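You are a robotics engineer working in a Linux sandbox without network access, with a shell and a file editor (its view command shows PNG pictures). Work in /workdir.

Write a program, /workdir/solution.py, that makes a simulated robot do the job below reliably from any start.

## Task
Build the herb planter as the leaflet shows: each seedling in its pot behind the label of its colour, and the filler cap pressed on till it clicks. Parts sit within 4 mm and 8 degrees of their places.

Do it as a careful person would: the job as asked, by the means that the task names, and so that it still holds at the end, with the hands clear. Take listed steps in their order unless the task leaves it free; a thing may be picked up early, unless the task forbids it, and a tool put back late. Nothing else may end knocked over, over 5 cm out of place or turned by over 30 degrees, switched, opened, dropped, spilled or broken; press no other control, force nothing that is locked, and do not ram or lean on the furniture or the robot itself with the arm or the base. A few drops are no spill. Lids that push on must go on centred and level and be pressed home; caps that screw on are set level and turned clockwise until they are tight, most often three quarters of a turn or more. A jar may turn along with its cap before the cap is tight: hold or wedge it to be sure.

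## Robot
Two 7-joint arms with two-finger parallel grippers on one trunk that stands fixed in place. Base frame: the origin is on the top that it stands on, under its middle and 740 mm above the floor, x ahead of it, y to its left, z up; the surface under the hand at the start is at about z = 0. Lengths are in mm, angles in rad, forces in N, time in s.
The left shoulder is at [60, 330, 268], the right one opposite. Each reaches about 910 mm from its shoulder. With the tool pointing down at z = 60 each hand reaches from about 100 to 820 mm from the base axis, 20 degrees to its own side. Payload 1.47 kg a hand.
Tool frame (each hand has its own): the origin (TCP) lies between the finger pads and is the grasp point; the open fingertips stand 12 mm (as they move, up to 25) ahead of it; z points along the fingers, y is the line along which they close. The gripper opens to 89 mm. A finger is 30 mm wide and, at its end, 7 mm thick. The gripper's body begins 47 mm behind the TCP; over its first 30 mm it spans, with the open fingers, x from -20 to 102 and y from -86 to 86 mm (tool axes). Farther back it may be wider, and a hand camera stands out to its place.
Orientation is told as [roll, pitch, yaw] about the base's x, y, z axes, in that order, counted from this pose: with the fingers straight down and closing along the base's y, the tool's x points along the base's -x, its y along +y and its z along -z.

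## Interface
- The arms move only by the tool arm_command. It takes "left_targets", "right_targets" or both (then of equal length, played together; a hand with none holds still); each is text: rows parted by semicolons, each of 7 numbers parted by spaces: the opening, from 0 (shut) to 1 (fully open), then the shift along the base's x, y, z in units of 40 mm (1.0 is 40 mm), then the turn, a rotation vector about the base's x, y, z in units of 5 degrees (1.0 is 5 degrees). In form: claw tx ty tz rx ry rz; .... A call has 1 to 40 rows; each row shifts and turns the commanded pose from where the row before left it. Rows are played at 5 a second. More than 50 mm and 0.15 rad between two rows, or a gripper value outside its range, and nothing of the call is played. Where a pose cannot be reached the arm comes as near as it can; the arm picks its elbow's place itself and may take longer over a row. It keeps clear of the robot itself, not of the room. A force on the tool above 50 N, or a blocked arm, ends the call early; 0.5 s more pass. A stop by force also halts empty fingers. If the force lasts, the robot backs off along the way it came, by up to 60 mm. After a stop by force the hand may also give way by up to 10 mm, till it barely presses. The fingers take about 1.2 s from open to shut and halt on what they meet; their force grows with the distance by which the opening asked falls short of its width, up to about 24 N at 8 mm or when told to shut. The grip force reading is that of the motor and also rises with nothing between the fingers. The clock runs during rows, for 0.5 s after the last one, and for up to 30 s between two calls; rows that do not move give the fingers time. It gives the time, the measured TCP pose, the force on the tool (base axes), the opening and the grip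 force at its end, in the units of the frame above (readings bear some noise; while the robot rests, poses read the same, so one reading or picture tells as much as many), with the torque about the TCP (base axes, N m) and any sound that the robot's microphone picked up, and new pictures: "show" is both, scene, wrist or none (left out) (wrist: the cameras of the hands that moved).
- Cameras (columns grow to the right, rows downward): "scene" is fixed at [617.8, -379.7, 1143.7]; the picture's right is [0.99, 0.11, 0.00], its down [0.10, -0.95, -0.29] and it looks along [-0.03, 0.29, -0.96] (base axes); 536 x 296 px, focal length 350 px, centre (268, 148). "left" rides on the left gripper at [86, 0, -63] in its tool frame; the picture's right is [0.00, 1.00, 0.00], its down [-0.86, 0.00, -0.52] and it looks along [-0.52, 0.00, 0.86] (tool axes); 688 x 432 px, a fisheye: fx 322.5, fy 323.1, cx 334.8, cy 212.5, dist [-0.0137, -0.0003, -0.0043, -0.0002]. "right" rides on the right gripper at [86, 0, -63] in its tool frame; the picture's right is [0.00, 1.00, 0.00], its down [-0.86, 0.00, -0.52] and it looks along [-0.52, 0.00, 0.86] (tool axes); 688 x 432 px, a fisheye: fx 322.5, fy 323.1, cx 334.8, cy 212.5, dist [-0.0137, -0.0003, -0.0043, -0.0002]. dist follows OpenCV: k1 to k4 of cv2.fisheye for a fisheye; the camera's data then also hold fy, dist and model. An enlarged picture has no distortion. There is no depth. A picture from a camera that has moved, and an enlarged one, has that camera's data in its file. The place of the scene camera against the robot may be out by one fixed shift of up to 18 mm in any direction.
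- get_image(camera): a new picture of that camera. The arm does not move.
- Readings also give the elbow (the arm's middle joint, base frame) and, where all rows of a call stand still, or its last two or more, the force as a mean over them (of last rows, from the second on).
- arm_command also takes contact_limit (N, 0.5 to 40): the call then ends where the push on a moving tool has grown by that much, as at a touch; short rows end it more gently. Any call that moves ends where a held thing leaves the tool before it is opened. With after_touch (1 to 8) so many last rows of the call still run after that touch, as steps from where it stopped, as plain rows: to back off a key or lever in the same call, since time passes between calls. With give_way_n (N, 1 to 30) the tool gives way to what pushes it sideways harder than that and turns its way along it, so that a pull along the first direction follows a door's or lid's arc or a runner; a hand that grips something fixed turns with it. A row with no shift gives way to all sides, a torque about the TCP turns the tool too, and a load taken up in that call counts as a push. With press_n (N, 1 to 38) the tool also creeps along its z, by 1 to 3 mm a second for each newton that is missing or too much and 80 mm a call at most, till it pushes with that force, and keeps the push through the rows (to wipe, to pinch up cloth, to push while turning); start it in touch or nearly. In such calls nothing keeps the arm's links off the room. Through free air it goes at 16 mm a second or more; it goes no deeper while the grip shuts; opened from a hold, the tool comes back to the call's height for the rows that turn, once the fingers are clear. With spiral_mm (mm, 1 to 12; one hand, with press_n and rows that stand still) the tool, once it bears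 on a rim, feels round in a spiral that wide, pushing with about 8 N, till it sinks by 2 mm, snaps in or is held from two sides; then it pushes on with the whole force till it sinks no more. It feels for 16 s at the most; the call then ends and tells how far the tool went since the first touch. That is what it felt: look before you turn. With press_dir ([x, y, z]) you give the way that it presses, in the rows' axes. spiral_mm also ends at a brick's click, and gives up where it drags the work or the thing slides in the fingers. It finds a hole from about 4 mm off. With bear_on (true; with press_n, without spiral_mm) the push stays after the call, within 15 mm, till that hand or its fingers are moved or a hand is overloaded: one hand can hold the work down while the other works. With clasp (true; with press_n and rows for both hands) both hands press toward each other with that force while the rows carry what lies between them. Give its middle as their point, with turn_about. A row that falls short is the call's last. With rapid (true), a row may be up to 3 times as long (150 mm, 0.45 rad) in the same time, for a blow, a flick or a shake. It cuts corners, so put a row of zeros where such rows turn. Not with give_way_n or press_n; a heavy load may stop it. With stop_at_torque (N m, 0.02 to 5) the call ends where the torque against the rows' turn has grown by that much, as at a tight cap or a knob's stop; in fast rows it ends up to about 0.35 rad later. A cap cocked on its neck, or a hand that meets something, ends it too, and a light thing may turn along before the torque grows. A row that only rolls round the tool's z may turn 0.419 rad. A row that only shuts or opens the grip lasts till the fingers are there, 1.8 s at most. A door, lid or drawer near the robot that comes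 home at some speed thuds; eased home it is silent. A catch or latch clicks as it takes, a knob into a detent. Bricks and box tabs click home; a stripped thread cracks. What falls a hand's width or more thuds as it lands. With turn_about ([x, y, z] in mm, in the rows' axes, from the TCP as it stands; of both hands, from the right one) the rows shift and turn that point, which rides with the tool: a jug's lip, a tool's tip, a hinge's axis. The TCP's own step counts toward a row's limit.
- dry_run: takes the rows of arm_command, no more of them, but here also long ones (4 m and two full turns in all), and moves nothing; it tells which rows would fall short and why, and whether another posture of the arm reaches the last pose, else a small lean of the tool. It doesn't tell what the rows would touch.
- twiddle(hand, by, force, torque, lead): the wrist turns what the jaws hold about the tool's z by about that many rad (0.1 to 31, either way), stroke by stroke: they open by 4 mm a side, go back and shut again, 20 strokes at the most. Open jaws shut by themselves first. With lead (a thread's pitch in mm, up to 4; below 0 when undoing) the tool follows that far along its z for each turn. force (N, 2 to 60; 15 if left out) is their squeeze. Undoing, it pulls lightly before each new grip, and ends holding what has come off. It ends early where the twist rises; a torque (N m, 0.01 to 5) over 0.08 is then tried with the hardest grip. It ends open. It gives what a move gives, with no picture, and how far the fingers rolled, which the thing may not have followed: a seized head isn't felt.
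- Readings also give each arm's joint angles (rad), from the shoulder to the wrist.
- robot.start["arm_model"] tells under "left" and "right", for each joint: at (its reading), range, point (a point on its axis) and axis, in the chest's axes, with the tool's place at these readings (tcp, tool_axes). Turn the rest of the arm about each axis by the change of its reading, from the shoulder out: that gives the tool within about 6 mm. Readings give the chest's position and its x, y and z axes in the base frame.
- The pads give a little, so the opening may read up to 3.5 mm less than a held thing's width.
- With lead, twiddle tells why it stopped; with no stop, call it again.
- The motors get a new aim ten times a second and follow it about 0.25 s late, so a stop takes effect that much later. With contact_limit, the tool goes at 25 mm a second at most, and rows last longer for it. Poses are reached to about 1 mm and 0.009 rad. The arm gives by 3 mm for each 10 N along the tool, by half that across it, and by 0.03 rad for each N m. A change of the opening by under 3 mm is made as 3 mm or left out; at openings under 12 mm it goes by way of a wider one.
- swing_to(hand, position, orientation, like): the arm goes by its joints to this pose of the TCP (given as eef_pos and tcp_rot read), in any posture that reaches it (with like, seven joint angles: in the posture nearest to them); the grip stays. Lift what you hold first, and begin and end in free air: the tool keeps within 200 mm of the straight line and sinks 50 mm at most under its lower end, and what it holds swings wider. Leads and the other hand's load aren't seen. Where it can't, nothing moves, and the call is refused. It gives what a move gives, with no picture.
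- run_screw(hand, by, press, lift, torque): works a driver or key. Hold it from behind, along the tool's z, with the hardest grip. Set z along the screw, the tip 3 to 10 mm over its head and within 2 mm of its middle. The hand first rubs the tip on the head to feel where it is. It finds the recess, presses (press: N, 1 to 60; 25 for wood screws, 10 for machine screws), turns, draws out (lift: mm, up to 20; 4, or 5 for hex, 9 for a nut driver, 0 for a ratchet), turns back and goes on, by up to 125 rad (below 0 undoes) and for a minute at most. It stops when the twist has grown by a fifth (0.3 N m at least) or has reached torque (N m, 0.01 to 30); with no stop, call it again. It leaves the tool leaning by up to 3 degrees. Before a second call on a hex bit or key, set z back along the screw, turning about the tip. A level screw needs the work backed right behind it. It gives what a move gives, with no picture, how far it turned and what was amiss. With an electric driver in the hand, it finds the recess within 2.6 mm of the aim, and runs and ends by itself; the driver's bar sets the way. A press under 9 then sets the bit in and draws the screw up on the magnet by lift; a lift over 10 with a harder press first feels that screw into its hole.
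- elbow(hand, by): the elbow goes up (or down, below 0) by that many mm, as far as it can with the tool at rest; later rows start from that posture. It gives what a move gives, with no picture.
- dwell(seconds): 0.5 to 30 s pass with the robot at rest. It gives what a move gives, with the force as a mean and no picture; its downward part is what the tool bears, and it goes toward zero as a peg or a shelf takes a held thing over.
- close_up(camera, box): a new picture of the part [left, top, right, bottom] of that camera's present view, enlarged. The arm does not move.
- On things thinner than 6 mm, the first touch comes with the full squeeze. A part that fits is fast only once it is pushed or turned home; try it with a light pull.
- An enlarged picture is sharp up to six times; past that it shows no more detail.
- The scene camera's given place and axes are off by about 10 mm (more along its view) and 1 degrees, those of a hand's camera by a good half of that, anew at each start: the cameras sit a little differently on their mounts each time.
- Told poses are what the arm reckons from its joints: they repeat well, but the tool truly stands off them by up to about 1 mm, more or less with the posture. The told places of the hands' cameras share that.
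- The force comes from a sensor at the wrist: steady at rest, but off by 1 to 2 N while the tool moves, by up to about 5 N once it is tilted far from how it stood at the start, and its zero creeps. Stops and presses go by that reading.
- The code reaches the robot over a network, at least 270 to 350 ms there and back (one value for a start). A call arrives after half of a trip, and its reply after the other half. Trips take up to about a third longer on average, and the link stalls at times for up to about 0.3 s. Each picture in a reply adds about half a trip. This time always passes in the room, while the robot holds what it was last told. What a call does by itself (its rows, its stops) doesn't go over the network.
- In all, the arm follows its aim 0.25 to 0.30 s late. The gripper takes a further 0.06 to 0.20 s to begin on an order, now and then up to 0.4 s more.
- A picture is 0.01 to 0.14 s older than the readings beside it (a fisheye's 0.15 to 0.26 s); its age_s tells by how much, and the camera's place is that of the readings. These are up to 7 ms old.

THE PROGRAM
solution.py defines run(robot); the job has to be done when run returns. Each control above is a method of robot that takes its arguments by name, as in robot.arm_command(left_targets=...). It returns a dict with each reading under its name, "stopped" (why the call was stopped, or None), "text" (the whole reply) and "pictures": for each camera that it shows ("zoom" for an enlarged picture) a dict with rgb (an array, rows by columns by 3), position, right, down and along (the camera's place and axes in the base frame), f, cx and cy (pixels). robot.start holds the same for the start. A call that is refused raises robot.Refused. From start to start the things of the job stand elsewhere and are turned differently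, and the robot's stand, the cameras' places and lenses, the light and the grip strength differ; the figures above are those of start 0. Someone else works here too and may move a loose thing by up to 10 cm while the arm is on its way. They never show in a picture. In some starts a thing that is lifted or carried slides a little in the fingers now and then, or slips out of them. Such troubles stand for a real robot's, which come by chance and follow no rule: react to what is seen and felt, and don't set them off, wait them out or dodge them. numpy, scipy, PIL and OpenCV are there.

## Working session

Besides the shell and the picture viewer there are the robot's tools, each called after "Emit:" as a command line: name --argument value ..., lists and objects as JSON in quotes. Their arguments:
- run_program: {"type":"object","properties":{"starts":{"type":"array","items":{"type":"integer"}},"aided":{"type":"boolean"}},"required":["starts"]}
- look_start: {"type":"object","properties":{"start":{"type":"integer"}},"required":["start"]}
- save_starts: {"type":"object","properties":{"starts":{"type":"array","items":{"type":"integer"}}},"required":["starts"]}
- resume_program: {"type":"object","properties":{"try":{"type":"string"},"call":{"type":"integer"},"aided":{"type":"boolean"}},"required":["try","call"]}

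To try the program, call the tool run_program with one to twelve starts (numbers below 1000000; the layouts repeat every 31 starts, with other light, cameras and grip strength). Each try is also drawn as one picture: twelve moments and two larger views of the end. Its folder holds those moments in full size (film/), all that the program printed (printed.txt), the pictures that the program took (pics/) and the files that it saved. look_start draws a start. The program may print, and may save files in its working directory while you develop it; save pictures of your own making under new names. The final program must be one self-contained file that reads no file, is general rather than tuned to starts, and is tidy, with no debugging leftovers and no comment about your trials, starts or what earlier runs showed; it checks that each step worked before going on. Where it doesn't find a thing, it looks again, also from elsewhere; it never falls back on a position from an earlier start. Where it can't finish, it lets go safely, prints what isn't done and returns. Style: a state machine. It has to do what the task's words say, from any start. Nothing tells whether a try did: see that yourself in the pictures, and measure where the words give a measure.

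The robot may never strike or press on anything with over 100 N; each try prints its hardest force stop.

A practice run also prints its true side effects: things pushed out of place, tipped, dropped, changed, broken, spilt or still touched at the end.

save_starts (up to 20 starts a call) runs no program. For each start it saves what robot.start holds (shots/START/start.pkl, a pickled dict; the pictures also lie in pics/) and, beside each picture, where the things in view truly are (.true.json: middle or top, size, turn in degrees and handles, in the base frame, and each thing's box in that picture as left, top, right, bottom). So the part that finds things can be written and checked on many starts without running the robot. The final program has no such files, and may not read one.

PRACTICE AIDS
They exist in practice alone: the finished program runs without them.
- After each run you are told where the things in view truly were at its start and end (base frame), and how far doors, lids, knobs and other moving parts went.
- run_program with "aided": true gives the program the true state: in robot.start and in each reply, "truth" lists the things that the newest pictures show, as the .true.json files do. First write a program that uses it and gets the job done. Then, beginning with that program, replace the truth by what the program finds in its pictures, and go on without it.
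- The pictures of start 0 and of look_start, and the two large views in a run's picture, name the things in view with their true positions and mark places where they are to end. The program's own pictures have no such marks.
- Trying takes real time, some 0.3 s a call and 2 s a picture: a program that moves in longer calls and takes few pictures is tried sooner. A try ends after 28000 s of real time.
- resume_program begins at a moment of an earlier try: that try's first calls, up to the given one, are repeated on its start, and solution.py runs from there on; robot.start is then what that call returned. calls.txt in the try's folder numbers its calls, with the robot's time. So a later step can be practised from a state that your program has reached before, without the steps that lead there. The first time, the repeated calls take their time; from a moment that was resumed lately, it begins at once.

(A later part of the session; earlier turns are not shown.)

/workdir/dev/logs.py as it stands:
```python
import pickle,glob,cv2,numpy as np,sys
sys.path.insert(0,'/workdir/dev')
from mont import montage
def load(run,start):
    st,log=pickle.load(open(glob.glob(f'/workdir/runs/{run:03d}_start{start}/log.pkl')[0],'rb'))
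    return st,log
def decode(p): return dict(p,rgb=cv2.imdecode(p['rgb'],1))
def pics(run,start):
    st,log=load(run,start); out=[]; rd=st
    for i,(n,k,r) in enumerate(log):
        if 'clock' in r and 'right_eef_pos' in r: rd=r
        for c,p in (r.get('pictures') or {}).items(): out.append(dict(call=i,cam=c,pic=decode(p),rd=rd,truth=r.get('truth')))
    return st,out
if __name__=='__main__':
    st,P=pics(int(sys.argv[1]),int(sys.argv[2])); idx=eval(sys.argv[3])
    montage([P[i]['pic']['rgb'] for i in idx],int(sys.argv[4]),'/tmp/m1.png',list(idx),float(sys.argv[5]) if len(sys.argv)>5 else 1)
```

```bash
cd /workdir/dev; cat src/70_job.py
```

```text
# ---------------------------------------------------------------------------------------------------- the job

SURVEY = [((430, -270, 0), 350, 180, -20), ((640, -40, 0), 340, 110, -8), ((660, -20, 0), 330, 215, -22),
          ((430, -60, 0), 430, 270, -31), ((170, 100, 0), 340, 215, -5), ((170, -130, 0), 340, 180, -5)]
SIDES = ((180, 0), (100, -5), (260, -5), (140, -28), (220, -28), (60, 15), (300, 15), (20, 0))  # yaws and leans
SLIDES = ((2, 0.3, 4, 0.2, 0.2, 0.2), (2, 0.3, 3, 0.3, 4, 0.3), (4, 1, 5, 1, 10, 1))  # spreads, in the tool's axes
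STANDING = (2, 2, 0.7, 0.25, 0.25, 0.7)  # the spread of the planter's pose
DITHER = ((0, 0), (0, -1.3), (-1.3, 0), (0, 1.3), (1.3, 0), (-1.8, -1.8), (-1.8, 1.8), (1.8, 1.8), (1.8, -1.8),
          (0, 2.7), (0, -2.7), (-3, 0), (3, 0))  # along and across the planter
PRESS_FORCES = (10, 18, 26, 33, 38, 38)
SEAT_CHECKS = {  # the spread of the measure, and how far a part may be off and askew
    'trough': ((3, 3, 1, 0.3, 0.3, 1), 12, 3),
    'deck': ((2, 2, 1.5, 1, 1, 1), 2.8, 1.3),
    None: ((2.5, 2.5, 1, 1.5, 1.5, 2), 3.0, 6.5),
}
SHOVE, NUDGE = 42, 55  # how far the planter and a loose part are pushed to make room
MAT_PLAY = (70, 50)    # how far the planter may stand off the mat's middle
MOST_TRIES = 16


class Stuck(Exception):
    """The job can't go on."""


class Job:
    """The state machine. Each state is a method that gives the next one."""

    def __init__(self, robot):
        self.robot = robot
        self.arm, self.idle_arm = Arm(robot, 'right'), Arm(robot, 'left')
        self.room = Room(self.arm, self.idle_arm)
        self.kinds, self.seated_deck = catalogue(), seated_deck_shape()
        self.steps = leaflet(self.kinds)
        self.views = []
        self.mat = None             # where the planter is built
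        self.spots = []             # flat places from which a part has been taken
        self.elusive = []           # kinds of which a whole search has left a part unfound
        self.step = self.part = self.plan = None
        self.seating = False        # whether the plan leads to the part's seat, or only to a better place for it
        self.in_hand = None         # the held part's pose in the tool frame
        self.shown = None           # that pose as the camera sees it
        self.sighted = False        # whether the planter has just been measured from farther off
        self.proud = 0.0            # how far above its seat the cap was let go
        self.attempts = 0
        self.clicked = False

    def run(self):
        state = self.prepare
        while state:
            note('>', state.__name__)
            try:
                state = state()
            except (Stuck, self.robot.Refused) as reason:
                print(f'Cannot go on: {reason}')
                state = None if state in (self.let_go, self.leave) else self.let_go
        self.report()

    # ------------------------------------------------------------------------------------------------ moving

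    @property
    def load(self):
        return None if self.in_hand is None else carried(self.in_hand, self.part.kind.shape.bulk(1500))

    def planner(self):
        return Planner(self.arm, self.room, None if self.in_hand is None else self.part)

    def travel(self, goal):
        """Moves the hand over the things on the table and lets it down with care; tells whether it got there."""
        *way, over, _ = self.planner().route(self.arm.pose, goal, self.arm.asked, self.load)
        stopped = self.arm.follow([*way, over, over])
        if not stopped and distance(over, goal) > 1:
            stopped = self.arm.play(self.arm.rows([self.arm.pose, goal, goal], 5), contact_limit=10)
        note('travel', goal[:3, 3], 'top', max(p[2, 3] for p in way), 'off', distance(self.arm.pose, goal), stopped) if stopped or distance(self.arm.pose, goal) > 2.5 else 0
        return not stopped and distance(self.arm.pose, goal) < 6

    def descend(self, depth, limit, step):
        """Goes straight down by rows of that step till something is touched; gives how far it still had to go."""
        end = shift(z=-depth) @ self.arm.pose
        self.arm.follow([end], step, contact_limit=limit)
        note('descend', round(depth, 1), 'left', round(self.arm.pose[2, 3] - end[2, 3], 1), 'F', self.arm.force, (self.arm.reading['stopped'] or '')[:70], self.arm.reading.get('heard'))
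        return self.arm.pose[2, 3] - end[2, 3]

    def rise(self, height):
        self.arm.follow([shift(z=height) @ self.arm.pose] * 2, 15)

    def go_home(self):
        """Brings the arm into its usual posture, high over the table."""
        self.rise(max(0, SAFE_LEVEL - self.arm.pose[2, 3]))
        self.arm.swing_to(tool_pose(self.arm.shoulder * (1, 1, 0) + (340, 100, 320), 195))
        self.arm.set_opening(FULL_OPENING)

    # ------------------------------------------------------------------------------------------------ looking

    def look(self):
        view = View(self.arm, self.arm.picture(), self.load)
        self.views, self.arm.pose = self.views[-11:] + [view], view.tool
        return view

    def look_from(self, target, reach, yaw, lean):
        """A picture of the target from that side, or None if the hand can't get there."""
        pose, planner = aimed_at(target, reach, yaw, lean), self.planner()
        moving = hand_points(FULL_OPENING) if self.load is None else np.vstack([hand_points(self.arm.asked), self.load])
        if self.arm.strain(pose) > 3 or planner.wide.gaps(carried(pose, moving)).min() < CLEARANCE:
            return None
        if not self.arm.can_follow(planner.route(self.arm.pose, pose, self.arm.asked, self.load)):
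            return None
        self.travel(pose)
        return self.look()

    def look_around(self, target, reach):
        """Pictures of the target from several sides, each taken only when it is asked for."""
        return filter(None, (self.look_from(target, reach, *side) for side in SIDES))

    def lacking(self):
        """Whether a part has to be looked for."""
        wanted = [kind for kind in self.kinds.values() if kind not in self.elusive]
        return not self.room.loose(self.step.kind) or any(map(self.room.missing, wanted))

    def planter(self):
        """The part that carries the others: the deck once that is in, before that the trough, at first nothing."""
        return self.steps[1].part or self.steps[0].part

    def follow_planter(self, view):
        """Measures the planter anew, as standing level on the mat; tells whether the view shows it there."""
        part, visible = self.planter(), self.room.sight(without=self.planter())
        shape, height = (self.seated_deck, LEDGE) if part.kind.name == 'deck' else (part.kind.shape, 0)
        pose = levelled(part.pose, height)
        match = fit(shape, pose, STANDING, [view], visible)
        if match.edges < 0.55:
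            moved = fit(shape, pose, (12, 12, 0.3, 0.1, 0.1, 7), [view], in_the_open).pose
            match = max(match, fit(shape, moved, STANDING, [view], visible), key=lambda m: m.edges)
        note('planter', pr(match.pose), 'E%.2f C%.2f' % (match.edges, match.colours))
        if match.edges > 0.4:
            self.room.move(part, match.pose)
        return match.edges > 0.4

    def track_planter(self, view):
        """Follows the planter, and looks for its trough if it has been moved; tells whether it is found."""
        if self.follow_planter(view):
            return True
        trough, parts = self.steps[0].part, self.room.parts
        self.room.parts = [part for part in parts if not part.placed]
        found, self.room.parts = self.room.sightings(trough.kind, [view], 1), parts
        for other in found:
            before = trough.pose
            self.room.move(trough, levelled(trough.kind.nearest_turn(other.pose, before), 0))
            if self.follow_planter(view):
                return True
            self.room.move(trough, before)
        return False

    def measure_in_hand(self, view):
        """Follows the part if it has slid in the fingers; tells whether it is there at all."""
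        grip, shape, expected = self.plan.grip, self.part.kind.shape, view.tool @ self.shown
        felt = abs(self.arm.width - grip.width + 1) < 4 and self.arm.squeeze > (0.45 if grip.shut else 10)
        note('feel', self.arm.width, self.arm.squeeze, 'SLIPPED' * self.arm.slipped)
        if self.arm.slipped or not (felt or grip.shut):
            return False
        best = Match(expected, *agreement(outlines_of(shape, expected, [view], beside_fingers), expected))
        note('still', 'E%.2f C%.2f' % (best.edges, best.colours))
        for spread in SLIDES:
            if best.edges < 0.44:
                match = fit(shape, expected, spread, [view], beside_fingers, view.tool[:3, :3])
                near = norm(Part(self.part.kind, match.pose).middle - Part(self.part.kind, expected).middle) < 9
                best = match if near and match.good and match.edges > max(0.42, best.edges + 0.15) else best
        slide = inv(view.tool) @ best.pose @ inv(self.shown)
        note('in hand', 'best E%.2f C%.2f' % (best.edges, best.colours), pr(inv(self.shown) @ slide @ self.shown), truth_in_hand(self, view), 'SLID' * (best.pose is not expected))
        self.in_hand, self.shown = slide @ self.in_hand, slide @ self.shown
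        return felt or best.good or best.edges > 0.42

    # ------------------------------------------------------------------------------------------------ places

    def seat(self, step):
        """Where the part of this step belongs. Seedling and cloche go where their pot truly stands."""
        seat = self.room.of_kind(step.carrier)[0].pose @ step.seat
        for pot in self.room.of_kind(self.kinds['pot']):
            offset = pot.middle[:2] - seat[:2, 3]
            if pot.placed and step.kind is not pot.kind and norm(offset) < 3:
                seat = shift(*np.clip(offset, -0.8, 0.8)) @ seat
        return seat

    def site(self):
        """The place nearest the mat's middle where the trough has room."""
        heights = self.room.heights(without=self.part).grown(15)
        foot = self.kinds['trough'].shape.bulk(4000)
        for place in sorted(product(range(-70, 71, 10), range(-40, 41, 10)), key=norm):
            if heights.gaps(carried(self.mat @ shift(*place), foot)).min() >= 0:
                return self.mat @ shift(*place)
        raise Stuck('there is no room for the trough on the mat')

    @property
    def fitting(self):
        """Whether the part is on its way into the planter."""
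        return self.seating and self.step.carrier is not None

    def goal(self):
        """The plan's goal, kept up with the latest measure of the planter."""
        return self.part.kind.nearest_turn(self.seat(self.step), self.plan.goal) if self.fitting else self.plan.goal

    # ------------------------------------------------------------------------------------------------ getting ready

    def prepare(self):
        """Parks the left arm with its shoulder turned aside, which leaves most room beside its column."""
        self.idle_arm.swing_to(tool_pose(self.idle_arm.shoulder * (1, 1, 0) + (370, 80, 400), 192), swivel=85)
        self.go_home()
        return self.survey

    def survey(self):
        """Pictures of the whole table; they give the deck, the mat and the leaflet's stand."""
        for sight in SURVEY:
            self.look_from(*sight)
        more = self.look_around(SURVEY[3][0], 420)
        while not self.find_landmarks():
            if next(more, None) is None:
                raise Stuck('the deck or the mat is not to be seen')
        self.room.find_stand(self.views, self.mat)
        return self.calibrate

    def find_landmarks(self):
        self.room.search(self.kinds['deck'], self.views)
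        for deck in self.room.of_kind(self.kinds['deck']):
            self.balance_white(deck)
            self.mat = self.room.find_mat(self.views)
        return self.mat is not None

    def balance_white(self, deck):
        """Takes the camera's colour cast from the white deck."""
        points = carried(deck.pose, deck.kind.shape.skin['white'])
        pixels = [view.read(view.rgb, view.project(points[in_the_open(view, points)])) for view in self.views]
        self.arm.white_balance = white_balance(np.vstack(pixels))
        for view in self.views:
            view.forget()

    def calibrate(self):
        """Views the deck from all round, to learn how the camera sits on its mount."""
        deck, shape = self.room.of_kind(self.kinds['deck'])[0], self.kinds['deck'].shape
        close = list(islice(chain(self.look_around(deck.middle, 225), self.look_around(deck.middle, 330)), 5))
        visible = self.room.sight(without=deck)
        matches = {view: fit(shape, deck.pose, (7, 7, 7, 1, 1, 2), [view], visible) for view in self.views}
        seen = {view: match.pose for view, match in matches.items()
                if match.edges > 0.45 and Outline(view, shape, match.pose, visible).share > 0.45}
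        note('calibration views', np.array([m.edges for m in matches.values()]), len(seen))
        enough = sum(view in seen for view in close) >= 4
        match = calibrate(self.arm, shape, seen, visible) if enough else Match(deck.pose)
        if match.edges < 0.45:
            self.attempts += 1
            if self.attempts > 2:
                raise Stuck('the camera cannot be calibrated on the deck')
            self.room.parts, self.views, self.mat, self.arm.mount_error = [], [], None, np.eye(4)
            return self.survey
        deck.pose = match.pose
        self.balance_white(deck)
        note('calibrated', pr(match.pose), round(match.edges, 2), 'mount', pr(self.arm.mount_error), self.arm.white_balance, 'mat', pr(self.mat))
        return self.map_parts

    def map_parts(self):
        """Finds all parts, the board that they lie on, and the holders that the labels and the gauge stand in."""
        for kind in self.kinds.values():
            self.room.search(kind, self.views)
        self.room.find_board(self.views, self.mat, self.room.of_kind(self.kinds['deck'])[0].pose)
        for part in self.room.parts:
            if part.kind.name.endswith(('label', 'gauge')) and tilt_of(part.pose) < 12:
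                self.room.mark(part.pose[:2, 3], 9, BOARD_TOP + 16)
        return self.choose

    # ------------------------------------------------------------------------------------------------ taking a part

    def choose(self):
        """Picks the leaflet's next step, a part for it and a way to move it. A part astray on the deck goes first."""
        step = self.step = next((step for step in self.steps if step.part is None), None)
        if step is None:
            return self.inspect if self.clicked else self.press
        if self.lacking():
            return self.search
        step.tries += 1
        if step.tries > MOST_TRIES:
            raise Stuck(f'the {step.kind.name} will not go into its place')
< truncated lines 280-332 >
...rried(inv(wall), self.part.middle)[0, 0] for wall in walls]
        gap, wall = max(gaps), walls[np.argmax(gaps)]
        way = -wall[:3, 0]
        on_mat = [length for length in range(22, SHOVE + 1, 5)
                  if (abs(carried(inv(self.mat), trough.middle + length * way)[0, :2]) < MAT_PLAY).all()]
        stroke = Planner(self.arm, self.room, trough).shove(wall, on_mat[-1]) if on_mat and -10 < gap < 70 else None
        note('shove', gap, way, on_mat[-1:], stroke and pr(stroke[0] @ HAND_DOWN))
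        if stroke is None:
            return self.push_clear
        self.arm.set_opening(0)
        if self.travel(stroke[0]):
            self.arm.follow(stroke[1:], 4, contact_limit=32)
            pushed = max(0, distance(self.arm.pose, stroke[0]) - 11)
            note('pushed', pushed, self.arm.force, self.arm.reading['stopped'])
            self.room.move(trough, shift(*pushed * way) @ trough.pose)
            self.arm.follow([shift(*-8 * way) @ self.arm.pose], 5)
        self.rise(LOOK_HEIGHT)
        self.arm.asked = FULL_OPENING
        self.room.strike_off(self.part)
        if not any(map(self.track_planter, self.look_around(trough.middle, 330))):
            raise Stuck('the planter is not to be seen')
        return self.choose

    def push_clear(self):
        """A part that lies too near other things to be taken is pushed into the open."""
        stroke = Planner(self.arm, self.room, self.part).nudge(NUDGE)
        note('nudge', self.part.middle, stroke and (pr(stroke[0] @ HAND_DOWN), (stroke[1] - stroke[0])[:2, 3]))
        if stroke is None:
            return self.start_afresh
        self.arm.set_opening(0)
        if self.travel(stroke[0]):
            self.arm.follow(stroke[1:], 3, contact_limit=4)
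            note('nudged', self.arm.pose[:3, 3] - stroke[1][:3, 3], self.arm.force, self.arm.reading['stopped'])
            self.part.pose = shift(*(self.arm.pose - stroke[0])[:2, 3]) @ self.part.pose
        self.rise(LOOK_HEIGHT)
        self.room.strike_off(self.part)
        return self.choose

    def start_afresh(self):
        """No grip was found: the arm takes its usual posture, and the parts are looked for anew."""
        self.go_home()
        self.step.failed, self.step.tries = (), self.step.tries + 1
        for part in self.room.loose(self.step.kind):
            self.room.strike_off(part)
        return self.choose

    def approach(self):
        """Looks at the part from above its grip and again from just over it, since it may have been moved."""
        part, plan, views = self.part, self.plan, []
        self.arm.asked = plan.grip.wide
        for close in (False, True):
            take = part.pose @ plan.hold
            top = carried(part.pose, part.kind.shape.bulk(3000))[:, 2].max()
            over = top + CLEARANCE - carried(take, hand_points(plan.grip.wide))[:, 2].min()
            if close:
                self.arm.follow([shift(z=over) @ take] * 3, 20)
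            elif not self.travel(shift(z=max(LOOK_HEIGHT, over + 50)) @ take):
                return self.back_off
            views.append(self.look())
            self.room.refresh(views[-1], but=part)
            match = self.room.locate(part, views[-1:])
            note('look', pr(match.pose), 'E%.2f C%.2f' % (match.edges, match.colours), truth_of(part))
            if not match.good or distance(match.pose, part.pose) > 9:
                self.room.strike_off(part)
                self.room.search(part.kind, views[-1:])
                return self.choose
            part.pose = match.pose
        part.pose = self.room.locate(part, views).pose
        note('both', pr(part.pose))
        return self.grasp

    def back_off(self):
        """The grip has come to nothing. By turns: another grip is tried, a new search is made, or room."""
        self.step.failed += (self.part.pose @ self.plan.hold,)
        self.rise(50)
        if len(self.step.failed) % 3 == 2:
            self.room.strike_off(self.part)
        return self.choose if len(self.step.failed) % 3 else self.look_closer

    def grasp(self):
        part, grip, planner = self.part, self.plan.grip, Planner(self.arm, self.room, self.part)
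        take = part.pose @ self.plan.hold
        rise = planner.rise(take, hand_points(grip.width, grip.wide))
        if rise > grip.slack + 1.5:
            return self.choose
        take = shift(z=rise) @ take
        self.arm.follow([shift(z=self.arm.pose[2, 3] - take[2, 3]) @ take] * 2)
        short = self.descend(self.arm.pose[2, 3] - take[2, 3], 6, 5)
        if short > max(2.5, grip.slack - rise):
            return self.back_off
        if short > 1:
            self.rise(1)
        self.arm.set_opening(max(grip.shut, grip.width - 9) if grip.width > 24 else grip.shut)
        note('shut', self.arm.width, self.arm.squeeze, 'F', self.arm.force, 'off', self.arm.pose[:3, 3] - take[:3, 3])
        if abs(self.arm.width - grip.width + 1) > 4:
            self.arm.set_opening(max(grip.wide, self.arm.width + 6))
            return self.back_off
        part.score, self.arm.slipped, self.arm.asked = 1.0, False, grip.shut
        self.arm.sounds.clear()
        view = self.look()
        slack = (inv(view.tool) @ take)[:3, 3] * (1, 0, 1)
        self.in_hand = shift(*slack) @ inv(take) @ part.pose
        squashed = np.diag([1, self.arm.width / grip.width if grip.shut else 1, 1, 1]) @ self.in_hand
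        match = fit(part.kind.shape, view.tool @ squashed, (0.6, 0.5, 0.5, 0.4, 0.4, 0.4), [view], beside_fingers,
                    view.tool[:3, :3])
        self.shown = inv(view.tool) @ match.pose
        note('held', pr(inv(squashed) @ self.shown), 'E%.2f C%.2f' % (match.edges, match.colours), truth_in_hand(self, view))
        if tilt_of(part.pose) < 1 and part.lowest < BOARD_TOP + 3 and part.kind.name.endswith(('pot', 'seedling')):
            self.spots.append(frame(part.pose[:3, 3]))
        return self.lift

    def lift(self):
        load = carried(self.arm.pose, self.load)
        self.rise(max(20, CARRY_LEVEL - load[:, 2].min(), CLEARANCE - self.planner().tight.gaps(load).min()))
        view = self.look()
        if not self.measure_in_hand(view):
            return self.recover
        self.room.refresh(view, but=self.part)
        self.attempts, self.sighted = 0, False
        return self.carry

    def recover(self):
        """The part has left the fingers. Unless it may have dropped into its seat, it is looked for anew."""
        print(f'The {self.part.kind.name} has slipped from the fingers.')
        self.part.pose, self.in_hand = self.arm.pose @ self.in_hand, None
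        if norm((self.part.pose - self.goal())[:2, 3]) < 8:
            return self.release
        self.room.strike_off(self.part)
        self.arm.set_opening(self.plan.grip.wide)
        return self.choose

    # ------------------------------------------------------------------------------------------------ placing it

    def carry(self):
        self.attempts += 1
        if self.attempts > MOST_TRIES:
            raise Stuck(f'the {self.part.kind.name} cannot be brought to its place')
        goal = self.goal()
        clear = CLEARANCE - self.planner().loose.gaps(carried(goal, self.part.kind.shape.bulk(1500))).min()
        hover = min(max(clear, self.step.depth * self.seating + CLEARANCE), 62)
        if self.travel(shift(z=hover) @ goal @ inv(self.in_hand)):
            return self.align
        self.rise(30)
        return self.look_again if self.measure_in_hand(self.look()) else self.recover

    def look_again(self):
        """Something wasn't as the map has it: the place that the part goes to is viewed from farther off."""
        for view in self.look_around(self.goal()[:3, 3], 380):
            self.room.refresh(view, but=self.part)
            if not self.fitting or self.track_planter(view):
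                self.sighted = True
                return self.carry
        raise Stuck('the planter is not to be seen')

    def align(self):
        """Measures the part and the planter in one picture and corrects, till the part hangs just over its seat."""
        height = self.step.depth * self.seating + 5
        for _ in range(4):
            view = self.look()
            if not self.measure_in_hand(view):
                return self.recover
            if self.fitting and not self.track_planter(view) and not self.sighted:
                return self.look_again
            held, wanted = view.tool @ self.in_hand, shift(z=height) @ self.goal()
            miss, askew = wanted[:3, 3] - held[:3, 3], norm(turn_between(held, wanted))
            note('miss', miss, 'askew %.1f' % askew)
            if norm(miss[:2]) > 20:
                return self.carry
            tool = wanted @ inv(self.in_hand) if askew > 0.7 else shift(*miss) @ view.tool
            self.arm.follow([shift(z=max(0, -miss[2])) @ tool, tool, tool], 10)
            if norm(miss) < 2 and askew < 1.5:
                break
        return self.insert

    def insert(self):
        """Lowers the part till it rests, or as far as the fingers have room. If it meets a rim, it tries beside."""
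        grip, start, seated = self.plan.grip, self.arm.pose, self.goal() @ inv(self.in_hand)
        early = self.planner().rise(seated, hand_points(grip.width, grip.width + 10))
        overshoot, limit = (2.5, 7) if self.step.carrier else (6, 12)
        lowest = seated[2, 3] + (early or -overshoot)
        tips = self.part.kind.name == 'deck' and self.attempts == 1  # with one end on the rim, it goes half way in
        leeway = max((0.35 if tips else 0.6) * self.step.depth, early + 1.5)
        for aside in DITHER:
            if any(aside):
                above = shift(*self.planter().pose[:3, :2] @ aside) @ start
                self.arm.follow([shift(z=start[2, 3] - self.arm.pose[2, 3]) @ self.arm.pose, above, above], 5)
            self.descend(self.arm.pose[2, 3] - lowest, limit, 2)
            short = self.arm.pose[2, 3] - seated[2, 3]
            note('insert', aside, 'early %.1f short %.1f' % (early, short))
            if self.arm.slipped or not self.fitting or short < leeway:
                self.proud = np.clip(short, 0, 5.5) * (self.step is self.steps[-1])
                return self.release
        self.rise(start[2, 3] - self.arm.pose[2, 3])
        self.sighted = False
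        return self.carry

    def release(self):
        self.part.pose, self.in_hand = self.goal(), None
        self.arm.set_opening(min(self.plan.grip.wide, self.plan.grip.width + 20))
        self.rise(LOOK_HEIGHT - 15)
        return self.check

    def sits_right(self, part, place, views):
        """Measures a part that should be at this place; gives the match, and whether it is near enough."""
        spread, most_off, most_askew = SEAT_CHECKS.get(part.kind.name, SEAT_CHECKS[None])
        match = self.room.measure(part, views, spread, place)
        off = norm(Part(part.kind, match.pose).middle - Part(part.kind, place).middle)
        note('check', part.kind.name, pr(inv(place) @ match.pose), 'off %.1f E%.2f C%.2f' % (off, match.edges, match.colours), truth_of(part))
        return match, match.plain and off < most_off and norm(turn_between(match.pose, place)) < most_askew

    def check(self):
        """Sees that the part sits as it should, if need be from other sides; if it doesn't, it is taken again."""
        part, views = self.part, []
        for view in islice(chain([self.look()], self.look_around(part.middle, 230)), 3):
            views.append(view)
            if self.fitting:
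                self.track_planter(view)
            match, right = self.sits_right(part, shift(z=self.proud) @ self.goal(), views[-2:])
            if right or (match.good and not self.seating) or (self.step is self.steps[-1] and self.heard_click()):
                part.pose, part.placed = part.kind.nearest_turn(match.pose, self.mat), self.seating
                self.step.part = part if self.seating else None
                return self.choose
        print(f'The {part.kind.name} does not sit as it should.')
        self.room.strike_off(part)
        self.room.search(part.kind, views[::-1], part.middle)
        return self.choose

    # ------------------------------------------------------------------------------------------------ finishing

    def heard_click(self):
        return any('snap' in sound or 'click' in sound for sound in self.arm.sounds)

    def press(self):
        """Presses on the cap with shut fingers, harder by degrees, till it clicks."""
        cap = self.steps[-1].part
        self.arm.set_opening(0)
        planner, top = Planner(self.arm, self.room, cap), carried(cap.pose, [(0, 0, cap.kind.shape.size[2])])[0]
        touch = min((tool_pose(top + (0, 0, fingertip(0)), yaw) for yaw in range(0, 360, 15)),
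                    key=lambda pose: planner.stance(pose, hand_points(0)))
        if not self.travel(shift(z=8) @ touch):
            raise Stuck('the cap cannot be reached')
        self.descend(14, 3, 2)
        for force in PRESS_FORCES:
            if not self.heard_click():
                self.arm.push_down(force)
                note('press', force, self.arm.pose[:3, 3] - touch[:3, 3], self.arm.force, self.arm.sounds)
        self.rise(LOOK_HEIGHT)
        self.clicked, self.proud = self.heard_click(), 0.0
        if not self.clicked:
            raise Stuck('the cap did not click')
        return self.inspect

    def inspect(self):
        """A last look from two sides at the cloches, the labels and the gauge; what has left its seat is done again."""
        self.arm.set_opening(FULL_OPENING)
        views = list(filter(None, (self.look_from(self.planter().middle, 270, yaw, -5) for yaw in (100, 260))))
        for view in views:
            self.track_planter(view)
        for self.step in self.steps[-8:-1]:
            self.part = self.step.part
            place = self.part.kind.nearest_turn(self.seat(self.step), self.part.pose)
            if views and not self.sits_right(self.part, place, views)[1] and not self.step.inspected:
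                self.step.inspected, self.step.part, self.part.placed = True, None, False
                self.plan, self.seating = replace(self.plan, goal=place), True
                return self.check
        return self.leave

    def let_go(self):
        """Sets down whatever is still held."""
        if self.in_hand is not None:
            self.descend(max(0, carried(self.arm.pose, self.load)[:, 2].min()), 4, 3)
            self.arm.set_opening(self.plan.grip.wide)
            self.in_hand = None
        return self.leave

    def leave(self):
        self.rise(max(0, SAFE_LEVEL - self.arm.pose[2, 3]))
        return None

    def report(self):
        undone = [step.kind.name for step in self.steps if step.part is None]
        if not self.clicked:
            undone.append("the cap's click")
        print('Not done: ' + ', '.join(undone) if undone else 'The herb planter is built.')


def run(robot):
    Job(robot).run()
```

```bash
cd /workdir/dev; sed -n 272,336p src/70_job.py; cat src/60_plan.py
```

```text
        step = self.step = next((step for step in self.steps if step.part is None), None)
        if step is None:
            return self.inspect if self.clicked else self.press
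        if self.lacking():
            return self.search
        step.tries += 1
        if step.tries > MOST_TRIES:
            raise Stuck(f'the {step.kind.name} will not go into its place')
        options = []
        for self.part in self.room.loose(step.kind):
            planner = Planner(self.arm, self.room, self.part)
            seat = self.seat(step) if step.carrier else self.site()
            plans = planner.plans([seat], np.clip(step.depth - 4, 0, 9))
            rank = not self.room.over_deck(self.part.middle), plans[0].cost if plans else np.inf
            options.append((rank, planner, seat, plans))
        options.sort(key=lambda option: option[0])
        for _, planner, seat, plans in options:
            direct = planner.first_feasible(plans, step.failed)
            self.part, self.seating = planner.part, direct is not None
            self.plan = direct or planner.detour(self.spots, seat, step.failed)
            if self.plan:
                note('plan' if direct else 'detour', self.part.kind.name, self.part.middle.round(), 'cost %.1f' % self.plan.cost, 'w', self.plan.grip.width, 'take', pr(self.part.pose @ self.plan.hold @ HAND_DOWN), 'leave', pr(self.plan.goal @ self.plan.hold @ HAND_DOWN), len(plans))
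                return self.approach
        self.part = options[0][1].part
        return self.look_closer

    def search(self):
        """Looks from many sides for the parts that the map lacks, beginning where parts were last seen."""
        room, self.arm.asked = self.room, FULL_OPENING
        targets = [part.middle * (1, 1, 0) for part in reversed(room.lost) if room.missing(part.kind)][:3]
        for reach, count in ((300, 3), (380, 4)):
            for target in targets + [np.array(sight[0]) for sight in SURVEY]:
                views = list(islice(self.look_around(target, reach), count))
                for view in views:
                    room.refresh(view)
                for kind in self.kinds.values() if views else ():
                    room.search(kind, views, target)
                if not self.lacking():
                    return self.choose
            room.phantoms.clear()
        if not room.loose(self.step.kind):
            raise Stuck(f'no {self.step.kind.name} is to be seen')
        self.elusive = list(filter(room.missing, self.kinds.values()))
        return self.choose

    def look_closer(self):
        """The part can't be taken as it lies. Before room is made for it, it is made sure of from near by."""
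        self.arm.asked = FULL_OPENING
        views = list(islice(self.look_around(self.part.middle, 220), 2)) if self.steps[1].part else []
        match = self.room.locate(self.part, views) if views else Match(self.part.pose)
        note('closer', pr(match.pose), 'E%.2f C%.2f' % (match.edges, match.colours), truth_of(self.part))
        if not match.good:
            return self.start_afresh
        self.part.pose, self.part.score = match.pose, 1.0
        return self.make_room

    def make_room(self):
        """If the part lies against the planter, that is pushed away from it on the mat."""
        trough = self.steps[0].part
        walls = [trough.pose @ spin(z=90 * side) @ shift(trough.kind.shape.size[side % 2] / 2) for side in range(4)]
        gaps = [carried(inv(wall), self.part.middle)[0, 0] for wall in walls]
        gap, wall = max(gaps), walls[np.argmax(gaps)]
        way = -wall[:3, 0]
        on_mat = [length for length in range(22, SHOVE + 1, 5)
                  if (abs(carried(inv(self.mat), trough.middle + length * way)[0, :2]) < MAT_PLAY).all()]

# ---------------------------------------------------------------------------------------------------- planning

CLEARANCE = 14.0        # between what moves and what it passes
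FREE_LEVEL = 105.0      # an empty hand crosses the table above all loose parts
CARRY_LEVEL = 36.0      # a load passes above the board and its holders
SAFE_LEVEL = 230.0
LOOK_HEIGHT = 85.0
MOST_LEAN = 62.0
BERTHS = {(0, 0, -130): 165, (86, 0, -63): 120}  # how far these points of the hand keep from the idle arm's column


@dataclass
class Plan:
    """How a part is to be moved: the tool's pose in the part's frame, and the part's pose at the end."""
    grip: Grip
    hold: np.ndarray
    goal: np.ndarray
    cost: float


class Planner:
    """Chooses grips and ways among all things but the part that is handled."""

    def __init__(self, arm, room, part=None):
        self.arm, self.part, self.idle_arm = arm, part, room.idle_arm
        self.heights = room.heights(without=part)
        self.tight, self.loose = self.heights.grown(2), self.heights.grown(8)
        low = Heights(np.where(self.heights.grid < TALL, self.heights.grid, 0)).grown(int(CLEARANCE))
        self.wide = Heights(np.maximum(low.grid, self.tight.grid))

    def rise(self, tool, hand):
        """How far the hand must be raised from this pose to stand clear."""
        return max(0.0, 1 - self.tight.gaps(carried(tool, hand)).min())

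    def stance(self, tool, hand, allowance=0):
        """What speaks against this pose of the hand; infinite where it can't be taken."""
        lean = tilt_of(tool @ HAND_DOWN)
        cost = self.arm.strain(tool) + lean / 40 + max(0, lean - 47) / 4 if lean < MOST_LEAN else np.inf
        rise = self.rise(tool, hand) if cost < np.inf else np.inf
        if rise > allowance:
            return np.inf
        crowding = (self.loose.gaps(carried(tool, hand)) + rise < 0).sum()
        sight = np.linspace(carried(tool, [(12, 0, 45)])[0], (tool @ CAMERA_MOUNT)[:3, 3], 30)[8:] + (0, 0, 20)
        blind = self.heights.gaps(sight).min() < 0
        nearness = max(0, *list(BERTHS.values()) - norm(carried(tool, list(BERTHS))[:, :2] - self.idle_arm, axis=1))
        return cost + rise / 5 + min(crowding / 30, 2) + 2 * blind + nearness / 4 + 12 * abs(tool[2, 1])

    def plans(self, goals, drop):
        """All ways to bring the part to one of these poses, the best first; it may be let go that far above it."""
        part, found = self.part, []
        turns = [spin(z=turn) for turn in part.kind.turns]
        for grip in part.kind.grips:
            hand = hand_points(grip.width, grip.wide)
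            ends = [(self.stance(goal @ turn @ grip.pose, hand, drop), goal @ turn) for goal in goals for turn in turns]
            ends = [(cost, end) for cost, end in ends if cost < np.inf]
            for turn in turns if ends else ():
                take = part.pose @ turn @ grip.pose
                cost = grip.cost + self.stance(take, hand, grip.slack)
                if cost < np.inf:
                    cost, end = min(((cost + more + norm(turn_between(take, end @ grip.pose)) / 200, end)
                                     for more, end in ends), key=lambda option: option[0])
                    found.append(Plan(grip, turn @ grip.pose, end @ inv(turn), cost))
        return sorted(found, key=lambda plan: plan.cost)

    def detour(self, spots, seat, failed):
        """A plan to stand the part up on one of the spots, else to lay it down where it can be taken better."""
        kind, crowded = self.part.kind, self.heights.grown(30)
        free = [spot for spot in spots if crowded.gaps(carried(spot, kind.shape.bulk(300))).min() > -3]
        upright = free if kind.stands else []
        plan = self.first_feasible(self.plans(upright, 2), failed)
        if plan is None:
            lying = [rest.pose for rest in kind.rests if 70 < tilt_of(rest.pose) < 110]
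            poses = [spot @ pose for spot in free[:2] + free[2:][-1:] for pose in lying[::len(lying) // 13 + 1]]
            plan = self.first_feasible(self.plans(self.handiest(poses, [seat] + upright[:1]), 2), failed)
        return plan

    def handiest(self, poses, goals):
        """Of these poses of the part, the few from which it can best be brought to one of the goals."""
        part, costs = self.part, []
        for pose in poses:
            self.part = Part(part.kind, pose)
            costs.append(min([plan.cost for plan in self.plans(goals, 2)], default=np.inf))
        self.part = part
        return [poses[i] for i in np.argsort(costs)[:8] if costs[i] < np.inf]

    def first_feasible(self, plans, failed):
        """The first of these plans that the arm finds within its reach; the likes of failed grips are skipped."""
        refused = list(failed)
        for plan in plans:
            take, leave = self.part.pose @ plan.hold, plan.goal @ plan.hold
            unlike = [norm(turn_between(take, other)) + distance(take, other) > 25 for other in refused]
            if len(refused) < 30 and all(unlike):
                load = carried(inv(plan.hold), self.part.kind.shape.bulk(1500))
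                way = self.route(self.arm.pose, shift(z=LOOK_HEIGHT) @ take, plan.grip.wide) + [take]
                if self.arm.can_follow(way + self.route(take, leave, plan.grip.width, load)):
                    return plan
                note('refused', 'cost %.1f' % plan.cost, pr(take @ HAND_DOWN), pr(leave @ HAND_DOWN))
                refused.append(take)
        return None

    def shove(self, wall, length):
        """Two poses of the shut hand, between which it pushes the trough that far by this wall; or None."""
        hand, options, outward = hand_points(0), [], wall[:3, 0]
        for along, lean, yaw in product(range(-100, 101, 20), (0, 20, 40), range(0, 360, 90)):
            touch = wall @ shift(16, along, 36) @ spin(y=lean) @ tool_pose((0, 0, fingertip(0)), yaw)
            start, end = shift(*8 * outward) @ touch, shift(*-length * outward) @ touch
            if abs(carried(inv(self.part.pose), touch[:3, 3])[0, :2] / self.part.kind.shape.size[:2]).min() < 0.42:
                options.append((self.stance(start, hand) + self.stance(touch, hand) + abs(along) / 15, (start, end)))
        return self.first_stroke(options)

    def nudge(self, length):
        """Two poses of the shut hand, between which its fingertips push the part into the open; or None."""
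        points, hand, options = carried(self.part.pose, self.part.kind.shape.bulk(1500)), hand_points(0), []
        low, high = max(points[:, 2].min(), 0), points[:, 2].max()
        level = (self.heights.grid >= 0) & (self.heights.grid < low + 4)
        space = distance_transform_edt(level) - distance_transform_edt(~level)
        for bearing, height in product(range(0, 360, 15), (low + 1.5, low + BOARD_TOP + 1.5)):
            way, reached = spin(z=bearing)[:3, 0], points[points[:, 2] > height + 1]
            gain = np.mean([space[Heights.cells(points + share * length * way)].min() for share in (0.25, 0.5, 1, 1)])
            if gain <= 0 or len(reached) <= 50:
                continue
            for yaw, lean in product(range(0, 360, 30), (0, 25, -25, 45, -45)):
                tool = tool_pose((*reached.mean(axis=0)[:2], height), yaw, lean)
                tool = tool @ shift(-16 * np.sign(lean), 0, -fingertip(0))
                fingers = carried(tool, hand)
                back = (fingers[fingers[:, 2] < high + 5] @ way).max() - (reached @ way).min() + 5
                poses = [shift(*way * (ahead - back)) @ tool for ahead in np.linspace(0, length + 5, 3)]
                cost = sum(self.stance(pose, hand, 1) for pose in poses) + back / 5 - 0.6 * gain
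                options.append((cost + 4 * (1 - len(reached) / len(points)), poses[::2]))
        return self.first_stroke(options)

    def first_stroke(self, options):
        """Of these costs and strokes of the shut hand, the cheapest stroke that the arm can make; or None."""
        for cost, (start, end) in sorted(options, key=lambda option: option[0])[:12]:
            if cost < np.inf and self.arm.can_follow(self.route(self.arm.pose, start, 0) + [end]):
                return start, end
        return None

    def route(self, start, goal, opening, load=None):
        """Poses from start to goal: straight up, across as low as is safe, and straight down."""
        track = self.arm.track(start, goal)
        moving = hand_points(opening) if load is None else np.vstack([hand_points(opening), load])
        level = FREE_LEVEL if load is None else CARRY_LEVEL
        needed = []
        for pose in track:
            points = carried(pose, moving)
            needed.append(pose[2, 3] + max(0, CLEARANCE - self.wide.gaps(points).min(), level - points[:, 2].min()))
        apart = abs(np.subtract.outer(*[np.arange(len(track))] * 2))
        levels = (np.array(needed) - 18 * np.maximum(apart - 1, 0)).max(axis=1)
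        way = [shift(z=z - pose[2, 3]) @ pose for z, pose in zip(levels, track)]
        return [way[0], *way, way[-1], goal]
```

```bash
cd /workdir/dev; cat off.py; cat harness.py; ls /workdir/runs/027_start25 /workdir/runs/027_start25/pics | head -80; tail -30 /workdir/runs/027_start25/trace.txt | cut -c1-200; tail -5 /workdir/runs/027_start25/calls.txt | cut -c1-200; free -m; nproc
```

```text
from logs import *
import sol; from sol import *
import time
np.set_printoptions(suppress=True,precision=2,linewidth=170)
class FakeRobot:
    def __init__(s,st): s.start=st
def views_of(run,start):
    st,P=pics(run,start); arms={h:Arm(FakeRobot(st),h) for h in('left','right')}; V=[]
    for p in P:
        a=arms[p['cam']]; a.take_in(p['rd']); v=View(a,p['pic']); v.truth=p['truth']; V.append(v)
    return arms,V
def draw(view,items,visible=None):
    im=view.rgb.copy(); visible=visible or (lambda v,P:v.read(v.clear,v.project(P))>0)
    im=cv2.resize(im,None,fx=2,fy=2,interpolation=cv2.INTER_CUBIC)
    for shape,pose in items:
        o=Outline(view,shape,pose,visible)
        for u in view.project(carried(pose,o.points)): cv2.circle(im,(int(round(u[0]*2+.5)),int(round(u[1]*2+.5))),0,(255,0,255),-1)
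    return im
def pr(T):
    return '(%.1f %.1f %.1f) r(%.1f %.1f %.1f)'%(*T[:3,3],*Rotation.from_matrix(T[:3,:3]).as_euler('xyz',degrees=True))
SETS=[(7,0),(7,14),(8,2),(8,5),(8,7),(8,8),(8,10),(8,16)]
vis=lambda v,P:v.read(v.clear,v.project(P))>0
def fresh(v):
    for k in('clear','beyond_load','colours','edge_maps'): v.__dict__.pop(k,None)
def calibrated(run,start,D=[None],n=11):
    D[0]=D[0] or deck_shape()
    arms,V=views_of(run,start); C=V[:n]
    ms=[fit(D[0],shift(430,41,24),(6,6,6,1,1,2),[v],vis) for v in C]
    ok=[m.good and Outline(v,D[0],m.pose,vis).share>.5 for v,m in zip(C,ms)]
    C=[v for v,o in zip(C,ok) if o]
    m=calibrate(arms["right"],D[0],dict(zip(C,[m.pose for m,o in zip(ms,ok) if o])),vis)
    px=np.vstack([v.read(v.rgb,v.project(carried(m.pose,Outline(v,D[0],m.pose,vis).skin['white']))) for v in C]).astype(float)
    px=px[(px.max(1)<245)&(px.min(1)>150)]; w=np.median(px/px.mean(1,keepdims=True),0); arms['right'].white_balance=1/w
    for v in V: fresh(v)
    m.used=C
    return arms,V,m
def truths(V):
    T={}
    for v in V:
        for t in v.truth: T[(t['name'],tuple(t['centre']))]=t
    return list(T.values())
NAME={'basil seedling':'green seedling','perilla seedling':'purple seedling','marjoram seedling':'yellow seedling','basil label':'green label','perilla label':'purple label','marjoram label':'yellow label','pot':'pot','cloche':'cloche','gauge':'gauge','cap':'cap','trough':'trough','deck':'deck'}
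def kname(t):
    k=[v for k,v in NAME.items() if k in t['name']]; return k[0] if k else None
def err(part,T):
    c=[t for t in T if kname(t)==part.kind.name]
    if not c: return None,None
    t=min(c,key=lambda t:norm(part.middle-t['centre'])); return part.middle-t['centre'],t
import re,zlib
def traced(run,start):
    tr=open(f'/workdir/runs/{run:03d}_start{start}/trace.txt').read(); arms,V=views_of(run,start)
    m=re.search(r'calibrated.*mount \((\S+) (\S+) (\S+)\) r\((\S+) (\S+) (\S+)\) \[(.*?)\]',tr)
    if m:
        g=[float(x) for x in m.groups()[:6]]
        arms['right'].mount_error=frame(g[:3],Rotation.from_euler('xyz',g[3:],degrees=True).as_matrix()); arms['right'].white_balance=np.array([float(x) for x in m[7].split()])
    return arms,V
def snapshot(run,start,call):
    """job as it was at the last choose before that call, and all views"""
    S=pickle.load(open(f'/workdir/runs/{run:03d}_start{start}/snaps.pkl','rb')); d=pickle.loads(zlib.decompress(S[max(k for k in S if k<=call)]))
    j=Job(FakeRobot({**d['start'],**d['reading']}))
    parts = [Part(j.kinds[n], *rest) for n, *rest in d['parts']]; a, b = d['n']
    j.room.parts, j.room.lost, j.room.phantoms, j.room.fixed = parts[:a], parts[a:a + b], parts[a + b:], d['fixed']
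    for t, (i, t.tries, t.inspected, t.failed) in zip(j.steps, d['steps']): t.part = None if i is None else parts[i]
    j.mat, j.spots, j.clicked = d['mat'], d['spots'], d['clicked']
    j.arm.mount_error, j.arm.white_balance, j.arm.asked, j.arm.pose = d['mount'], d['wb'], d['asked'], d['pose']
    j.step=next((t for t in j.steps if t.part is None),None)
    st,P=pics(run,start); V=[]; keep=j.arm.reading
    for p in P:
        j.arm.take_in(p['rd']); v=View(j.arm,p['pic']); v.truth=p['truth']; V.append(v)
    j.arm.take_in(keep); j.arm.pose=d['pose']
    return j,V
def verbose():
    sol.note=lambda *a: print(*a); sol.pr=pr


# ---- development harness (not part of the final program)
import pickle as _pickle, traceback as _tb, time as _time, zlib as _zlib, base64 as _b64
DROP = globals().get('DROP', 0.0); SNAP = globals().get('SNAP'); ONLY = globals().get('ONLY')
class _Proxy:
    def __init__(s, robot):
        s._r = robot; s.start = dict(robot.start); s.Refused = robot.Refused; s.log = []; s.truth = robot.start.get('truth'); s.clock = 0
        s.job = None; s.state = None; s.drop_in = None; s.base = 0
        s.rng = np.random.default_rng(int(abs(robot.start.get('right_eef_pos', [1])[0]) * 1000) + globals().get('SEED', 0))
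    def raw(s, name, **k):
        try: r = getattr(s._r, name)(**k)
        except s._r.Refused as e:
            s.log.append((name, k, {'refused': str(e)})); print('   refused', name, str(e)[:150]); raise
        q = dict(r)
        if q.get('pictures'):
            q['pictures'] = {c: dict(p, rgb=cv2.imencode('.png', p['rgb'])[1]) for c, p in q['pictures'].items()}
        if r.get('truth') is not None and r.get('pictures'): s.truth = r['truth']
        s.clock = r.get('clock', s.clock)
        s.log.append((name, k, q)); return r
    def arm_command(s, **k):
        if s.drop_in is not None and s.state == 'carry' and 'right_targets' in k and 'contact_limit' not in k:
            rows = k['right_targets'].split('; '); r = int(s.drop_in * max(1, len(rows) - 3)); s.drop_in = None
            shut = rows[0].split()[0]; wide = '%.4f' % min(1, (s.job.plan.grip.width + 25) / 89)
            rows = rows[:r] + [wide + ' ' + row.split(' ', 1)[1] for row in rows[r:r + 2]] + [wide + ' 0 0 0 0 0 0'] * 2
            a = s.raw('arm_command', right_targets='; '.join(rows))
            note('INJECTED drop', s.job.part.kind.name, a['right_eef_pos'])
            s.raw('arm_command', right_targets='; '.join([wide + ' 0 0 1 0 0 0'] * 2))
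            a = dict(s.raw('arm_command', right_targets='; '.join([shut + ' 0 0 0 0 0 0'] * 2)))
            a['stopped'] = 'the held thing left the tool'; return a
        return s.raw('arm_command', **k)
    def __getattr__(s, name):
        return lambda **k: s.raw(name, **k)
def _snap(j):
    parts = j.room.parts + j.room.lost + j.room.phantoms
    return _zlib.compress(_pickle.dumps(dict(start={k: v for k, v in PROXY.start.items() if k not in ('pictures', 'truth')}, parts=[(p.kind.name, p.pose, p.score, p.placed) for p in parts], n=(len(j.room.parts), len(j.room.lost)),
        steps=[(parts.index(t.part) if t.part in parts else None, t.tries, t.inspected, t.failed) for t in j.steps], fixed=j.room.fixed, mat=j.mat, spots=j.spots,
        mount=j.arm.mount_error, wb=j.arm.white_balance, asked=j.arm.asked, clicked=j.clicked, sounds=j.arm.sounds, pose=j.arm.pose, reading={k: v for k, v in j.arm.reading.items() if k not in ('pictures', 'truth')})))
def _restore(j, d):
    parts = [Part(j.kinds[n], *rest) for n, *rest in d['parts']]; a, b = d['n']
    j.room.parts, j.room.lost, j.room.phantoms, j.room.fixed = parts[:a], parts[a:a + b], parts[a + b:], d['fixed']
    for t, (i, t.tries, t.inspected, t.failed) in zip(j.steps, d['steps']): t.part = None if i is None else parts[i]
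    j.mat, j.spots, j.clicked = d['mat'], d['spots'], d['clicked']
    j.arm.mount_error, j.arm.white_balance, j.arm.asked, j.arm.sounds, j.arm.pose = d['mount'], d['wb'], d['asked'], d['sounds'], d['pose']
def run(robot):
    import builtins
    p = _Proxy(robot); globals()['PROXY'] = p; t0 = _time.process_time(); snaps = {}
    trace = open('trace.txt', 'w')
    def note(*a):
        if a[0] == '>':
            p.state = a[1]
            if a[1] == 'choose': snaps[p.base + len(p.log)] = _snap(p.job)
            if a[1] == 'lift':
                j = p.job; chance = DROP * (1 if j.step.tries == 1 else 0.25) * (0.3 if j.step in j.steps[:2] else 1)
                p.drop_in = p.rng.random() ** 0.7 if p.rng.random() < chance else None
        builtins.print('[%3d %4.0fs p%d]' % (p.base + len(p.log), p.clock, sum(1 for l in p.log if l[2].get('pictures'))), *a, file=trace, flush=True)
    def both(*a):
        note(*a); builtins.print(*a)
    globals()['note'] = note; globals()['print'] = both
    np.set_printoptions(suppress=True, precision=2, linewidth=160)
    try:
        if SNAP:
            d = _pickle.loads(_zlib.decompress(_b64.b64decode(SNAP[1]))); p.base = SNAP[0]
            p.start = {**d['start'], **d['reading'], **{k: v for k, v in p.start.items() if v is not None and k != 'arm_model'}}
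        p.job = Job(p)
        if SNAP:
            j = p.job; _restore(j, d); j.prepare = j.choose; j.step = next((t for t in j.steps if t.part is None), None)
            if j.step: j.step.tries = 0
            if globals().get('FIRST'): j.part = j.room.loose(j.step.kind)[0]; j.prepare = getattr(j, FIRST)
            if globals().get('MORE'):
                last = j.steps[j.steps.index(j.step) + MORE - 1]; ch = j.choose
                def choose(): return j.leave if last.part else ch()
                j.choose = choose
        p.job.run()
    except Exception: both(_tb.format_exc())
    finally:
        both('calls', len(p.log), 'clock', p.clock, 'cpu', round(_time.process_time() - t0))
        _pickle.dump((dict(p.start), p.log), open('log.pkl', 'wb')); _pickle.dump(snaps, open('snaps.pkl', 'wb'))
def pr(T):
    return '(%.1f %.1f %.1f) r(%.1f %.1f %.1f)' % (*T[:3, 3], *Rotation.from_matrix(T[:3, :3]).as_euler('xyz', degrees=True))
_NAME = {'basil seedling':'green seedling','perilla seedling':'purple seedling','marjoram seedling':'yellow seedling','basil label':'green label','perilla label':'purple label','marjoram label':'yellow label','pot':'pot','cloche':'cloche','gauge':'gauge','cap':'cap','trough':'trough','deck':'deck'}
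def truth_of(part):
    T = [t for t in (PROXY.truth or []) if any(k in t['name'] and v == part.kind.name for k, v in _NAME.items())]
    if not T: return ''
    t = min(T, key=lambda t: norm(part.middle - t['centre'])); return 'truth %s yaw %s tilt %s' % (t['centre'], t['yaw'], t['tilt'])
def truth_in_hand(job, view):
    T = [t for t in (PROXY.truth or []) if any(k in t['name'] and v == job.part.kind.name for k, v in _NAME.items())]
    if not T: return ''
    P = view.tool @ job.in_hand; mid = carried(P, [job.part.kind.shape.size * (0, 0, 0.5)])[0]
    t = min(T, key=lambda t: norm(mid - t['centre'])); return 'TRUE-est %s tilt %s/%.0f' % (((t['centre'] - mid) @ view.tool[:3, :3]).round(1), t['tilt'], tilt_of(P))
Arm.force = property(lambda s: np.array(s.reading[s.side + '_contact_force']))
/workdir/runs/027_start25:
calls.txt
film
film.png
pics
printed.txt
solution.py
trace.txt

/workdir/runs/027_start25/pics:
000_left.json
000_left.png
000_right.json
000_right.png
000_scene.json
000_scene.png
011_right.json
011_right.png
016_right.json
016_right.png
020_right.json
020_right.png
023_right.json
023_right.png
029_right.json
029_right.png
032_right.json
032_right.png
038_right.json
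038_right.png
042_right.json
042_right.png
046_right.json
046_right.png
050_right.json
050_right.png
054_right.json
054_right.png
058_right.json
058_right.png
062_right.json
062_right.png
066_right.json
066_right.png
070_right.json
070_right.png
074_right.json
074_right.png
078_right.json
078_right.png
082_right.json
082_right.png
085_right.json
085_right.png
089_right.json
089_right.png
094_right.json
094_right.png
098_right.json
098_right.png
101_right.json
101_right.png
[ 41   77s p11] > map_parts
[ 41   77s p11] search trough 1 11 [(array([431., -97.,  35.]), 0, np.float64(0.69))]
[ 41   77s p11] search pot 3 11 [(array([ 226., -119.,   30.]), 0, np.float64(0.76)), (array([226.,  71.,  30.]), 1, np.float64(0.76)), (array([226., -24.,  30.]), 1, np.float64(0.73))]
[ 41   77s p11] search cloche 3 11 [(array([127., 186.,  30.]), 105, np.float64(0.38)), (array([ 158., -218.,   40.]), 1, np.float64(0.61))]
[ 41   77s p11] search gauge 1 11 [(array([766.,  25.,  48.]), 1, np.float64(0.46))]
[ 41   77s p11] search cap 1 11 [(array([752., -70.,  20.]), 0, np.float64(0.73))]
[ 41   77s p11] search green seedling 1 11 [(array([638., -28.,  45.]), 0, np.float64(0.83))]
[ 41   77s p11] search green label 1 11 [(array([ 693., -120.,   31.]), 1, np.float64(0.52))]
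[ 41   77s p11] search purple seedling 1 11 [(array([ 621., -119.,   45.]), 0, np.float64(0.85))]
[ 41   77s p11] search purple label 1 11 [(array([693.,  71.,  31.]), 0, np.float64(0.46))]
[ 41   77s p11] search yellow seedling 1 11 [(array([621.,  70.,  45.]), 0, np.float64(0.81))]
[ 41   77s p11] search yellow label 1 11 [(array([693., -25.,  31.]), 1, np.float64(0.56))]
[ 41   77s p11] board (430.9 -24.5 0.1) r(-0.0 0.0 -0.0) 0.55
[ 41   77s p11] > choose
[ 41   77s p11] > search
[ 50  125s p14] patch cloche [ 523 -132  106] 1.04
[ 50  125s p14] patch cloche [ 418 -126  100] 0.97
[ 50  125s p14] patch cloche [ 310 -144   64] 0.91
[ 50  125s p14] patch cloche [ 406 -126   46] 0.89
[ 50  125s p14] search cloche 1 3 []
[ 59  155s p17] patch cloche [ 526 -127   61] 1.2
[ 59  155s p17] patch cloche [ 532 -118   70] 1.2
[ 59  155s p17] patch cloche [ 541 -127   61] 1.2
[ 59  155s p17] patch cloche [ 547 -118   70] 1.2
[ 59  155s p17] search cloche 1 3 []
[ 68  179s p20] patch cloche [ 525 -110   37] 1.2
[ 68  179s p20] patch cloche [ 525 -104   52] 1.2
[ 68  179s p20] patch cloche [ 525 -104   67] 1.2
[ 68  179s p20] patch cloche [534 -98  76] 1.2
[ 68  179s p20] search cloche 1 3 []
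74 196.6 s arm_command
75 196.9 s get_image
76 197.6 s dry_run
77 203.9 s arm_command
78 204.3 s get_image
               total        used        free      shared  buff/cache   available
Mem:            3984         296        3775          13          73        3688
Swap:              0           0           0
2
```

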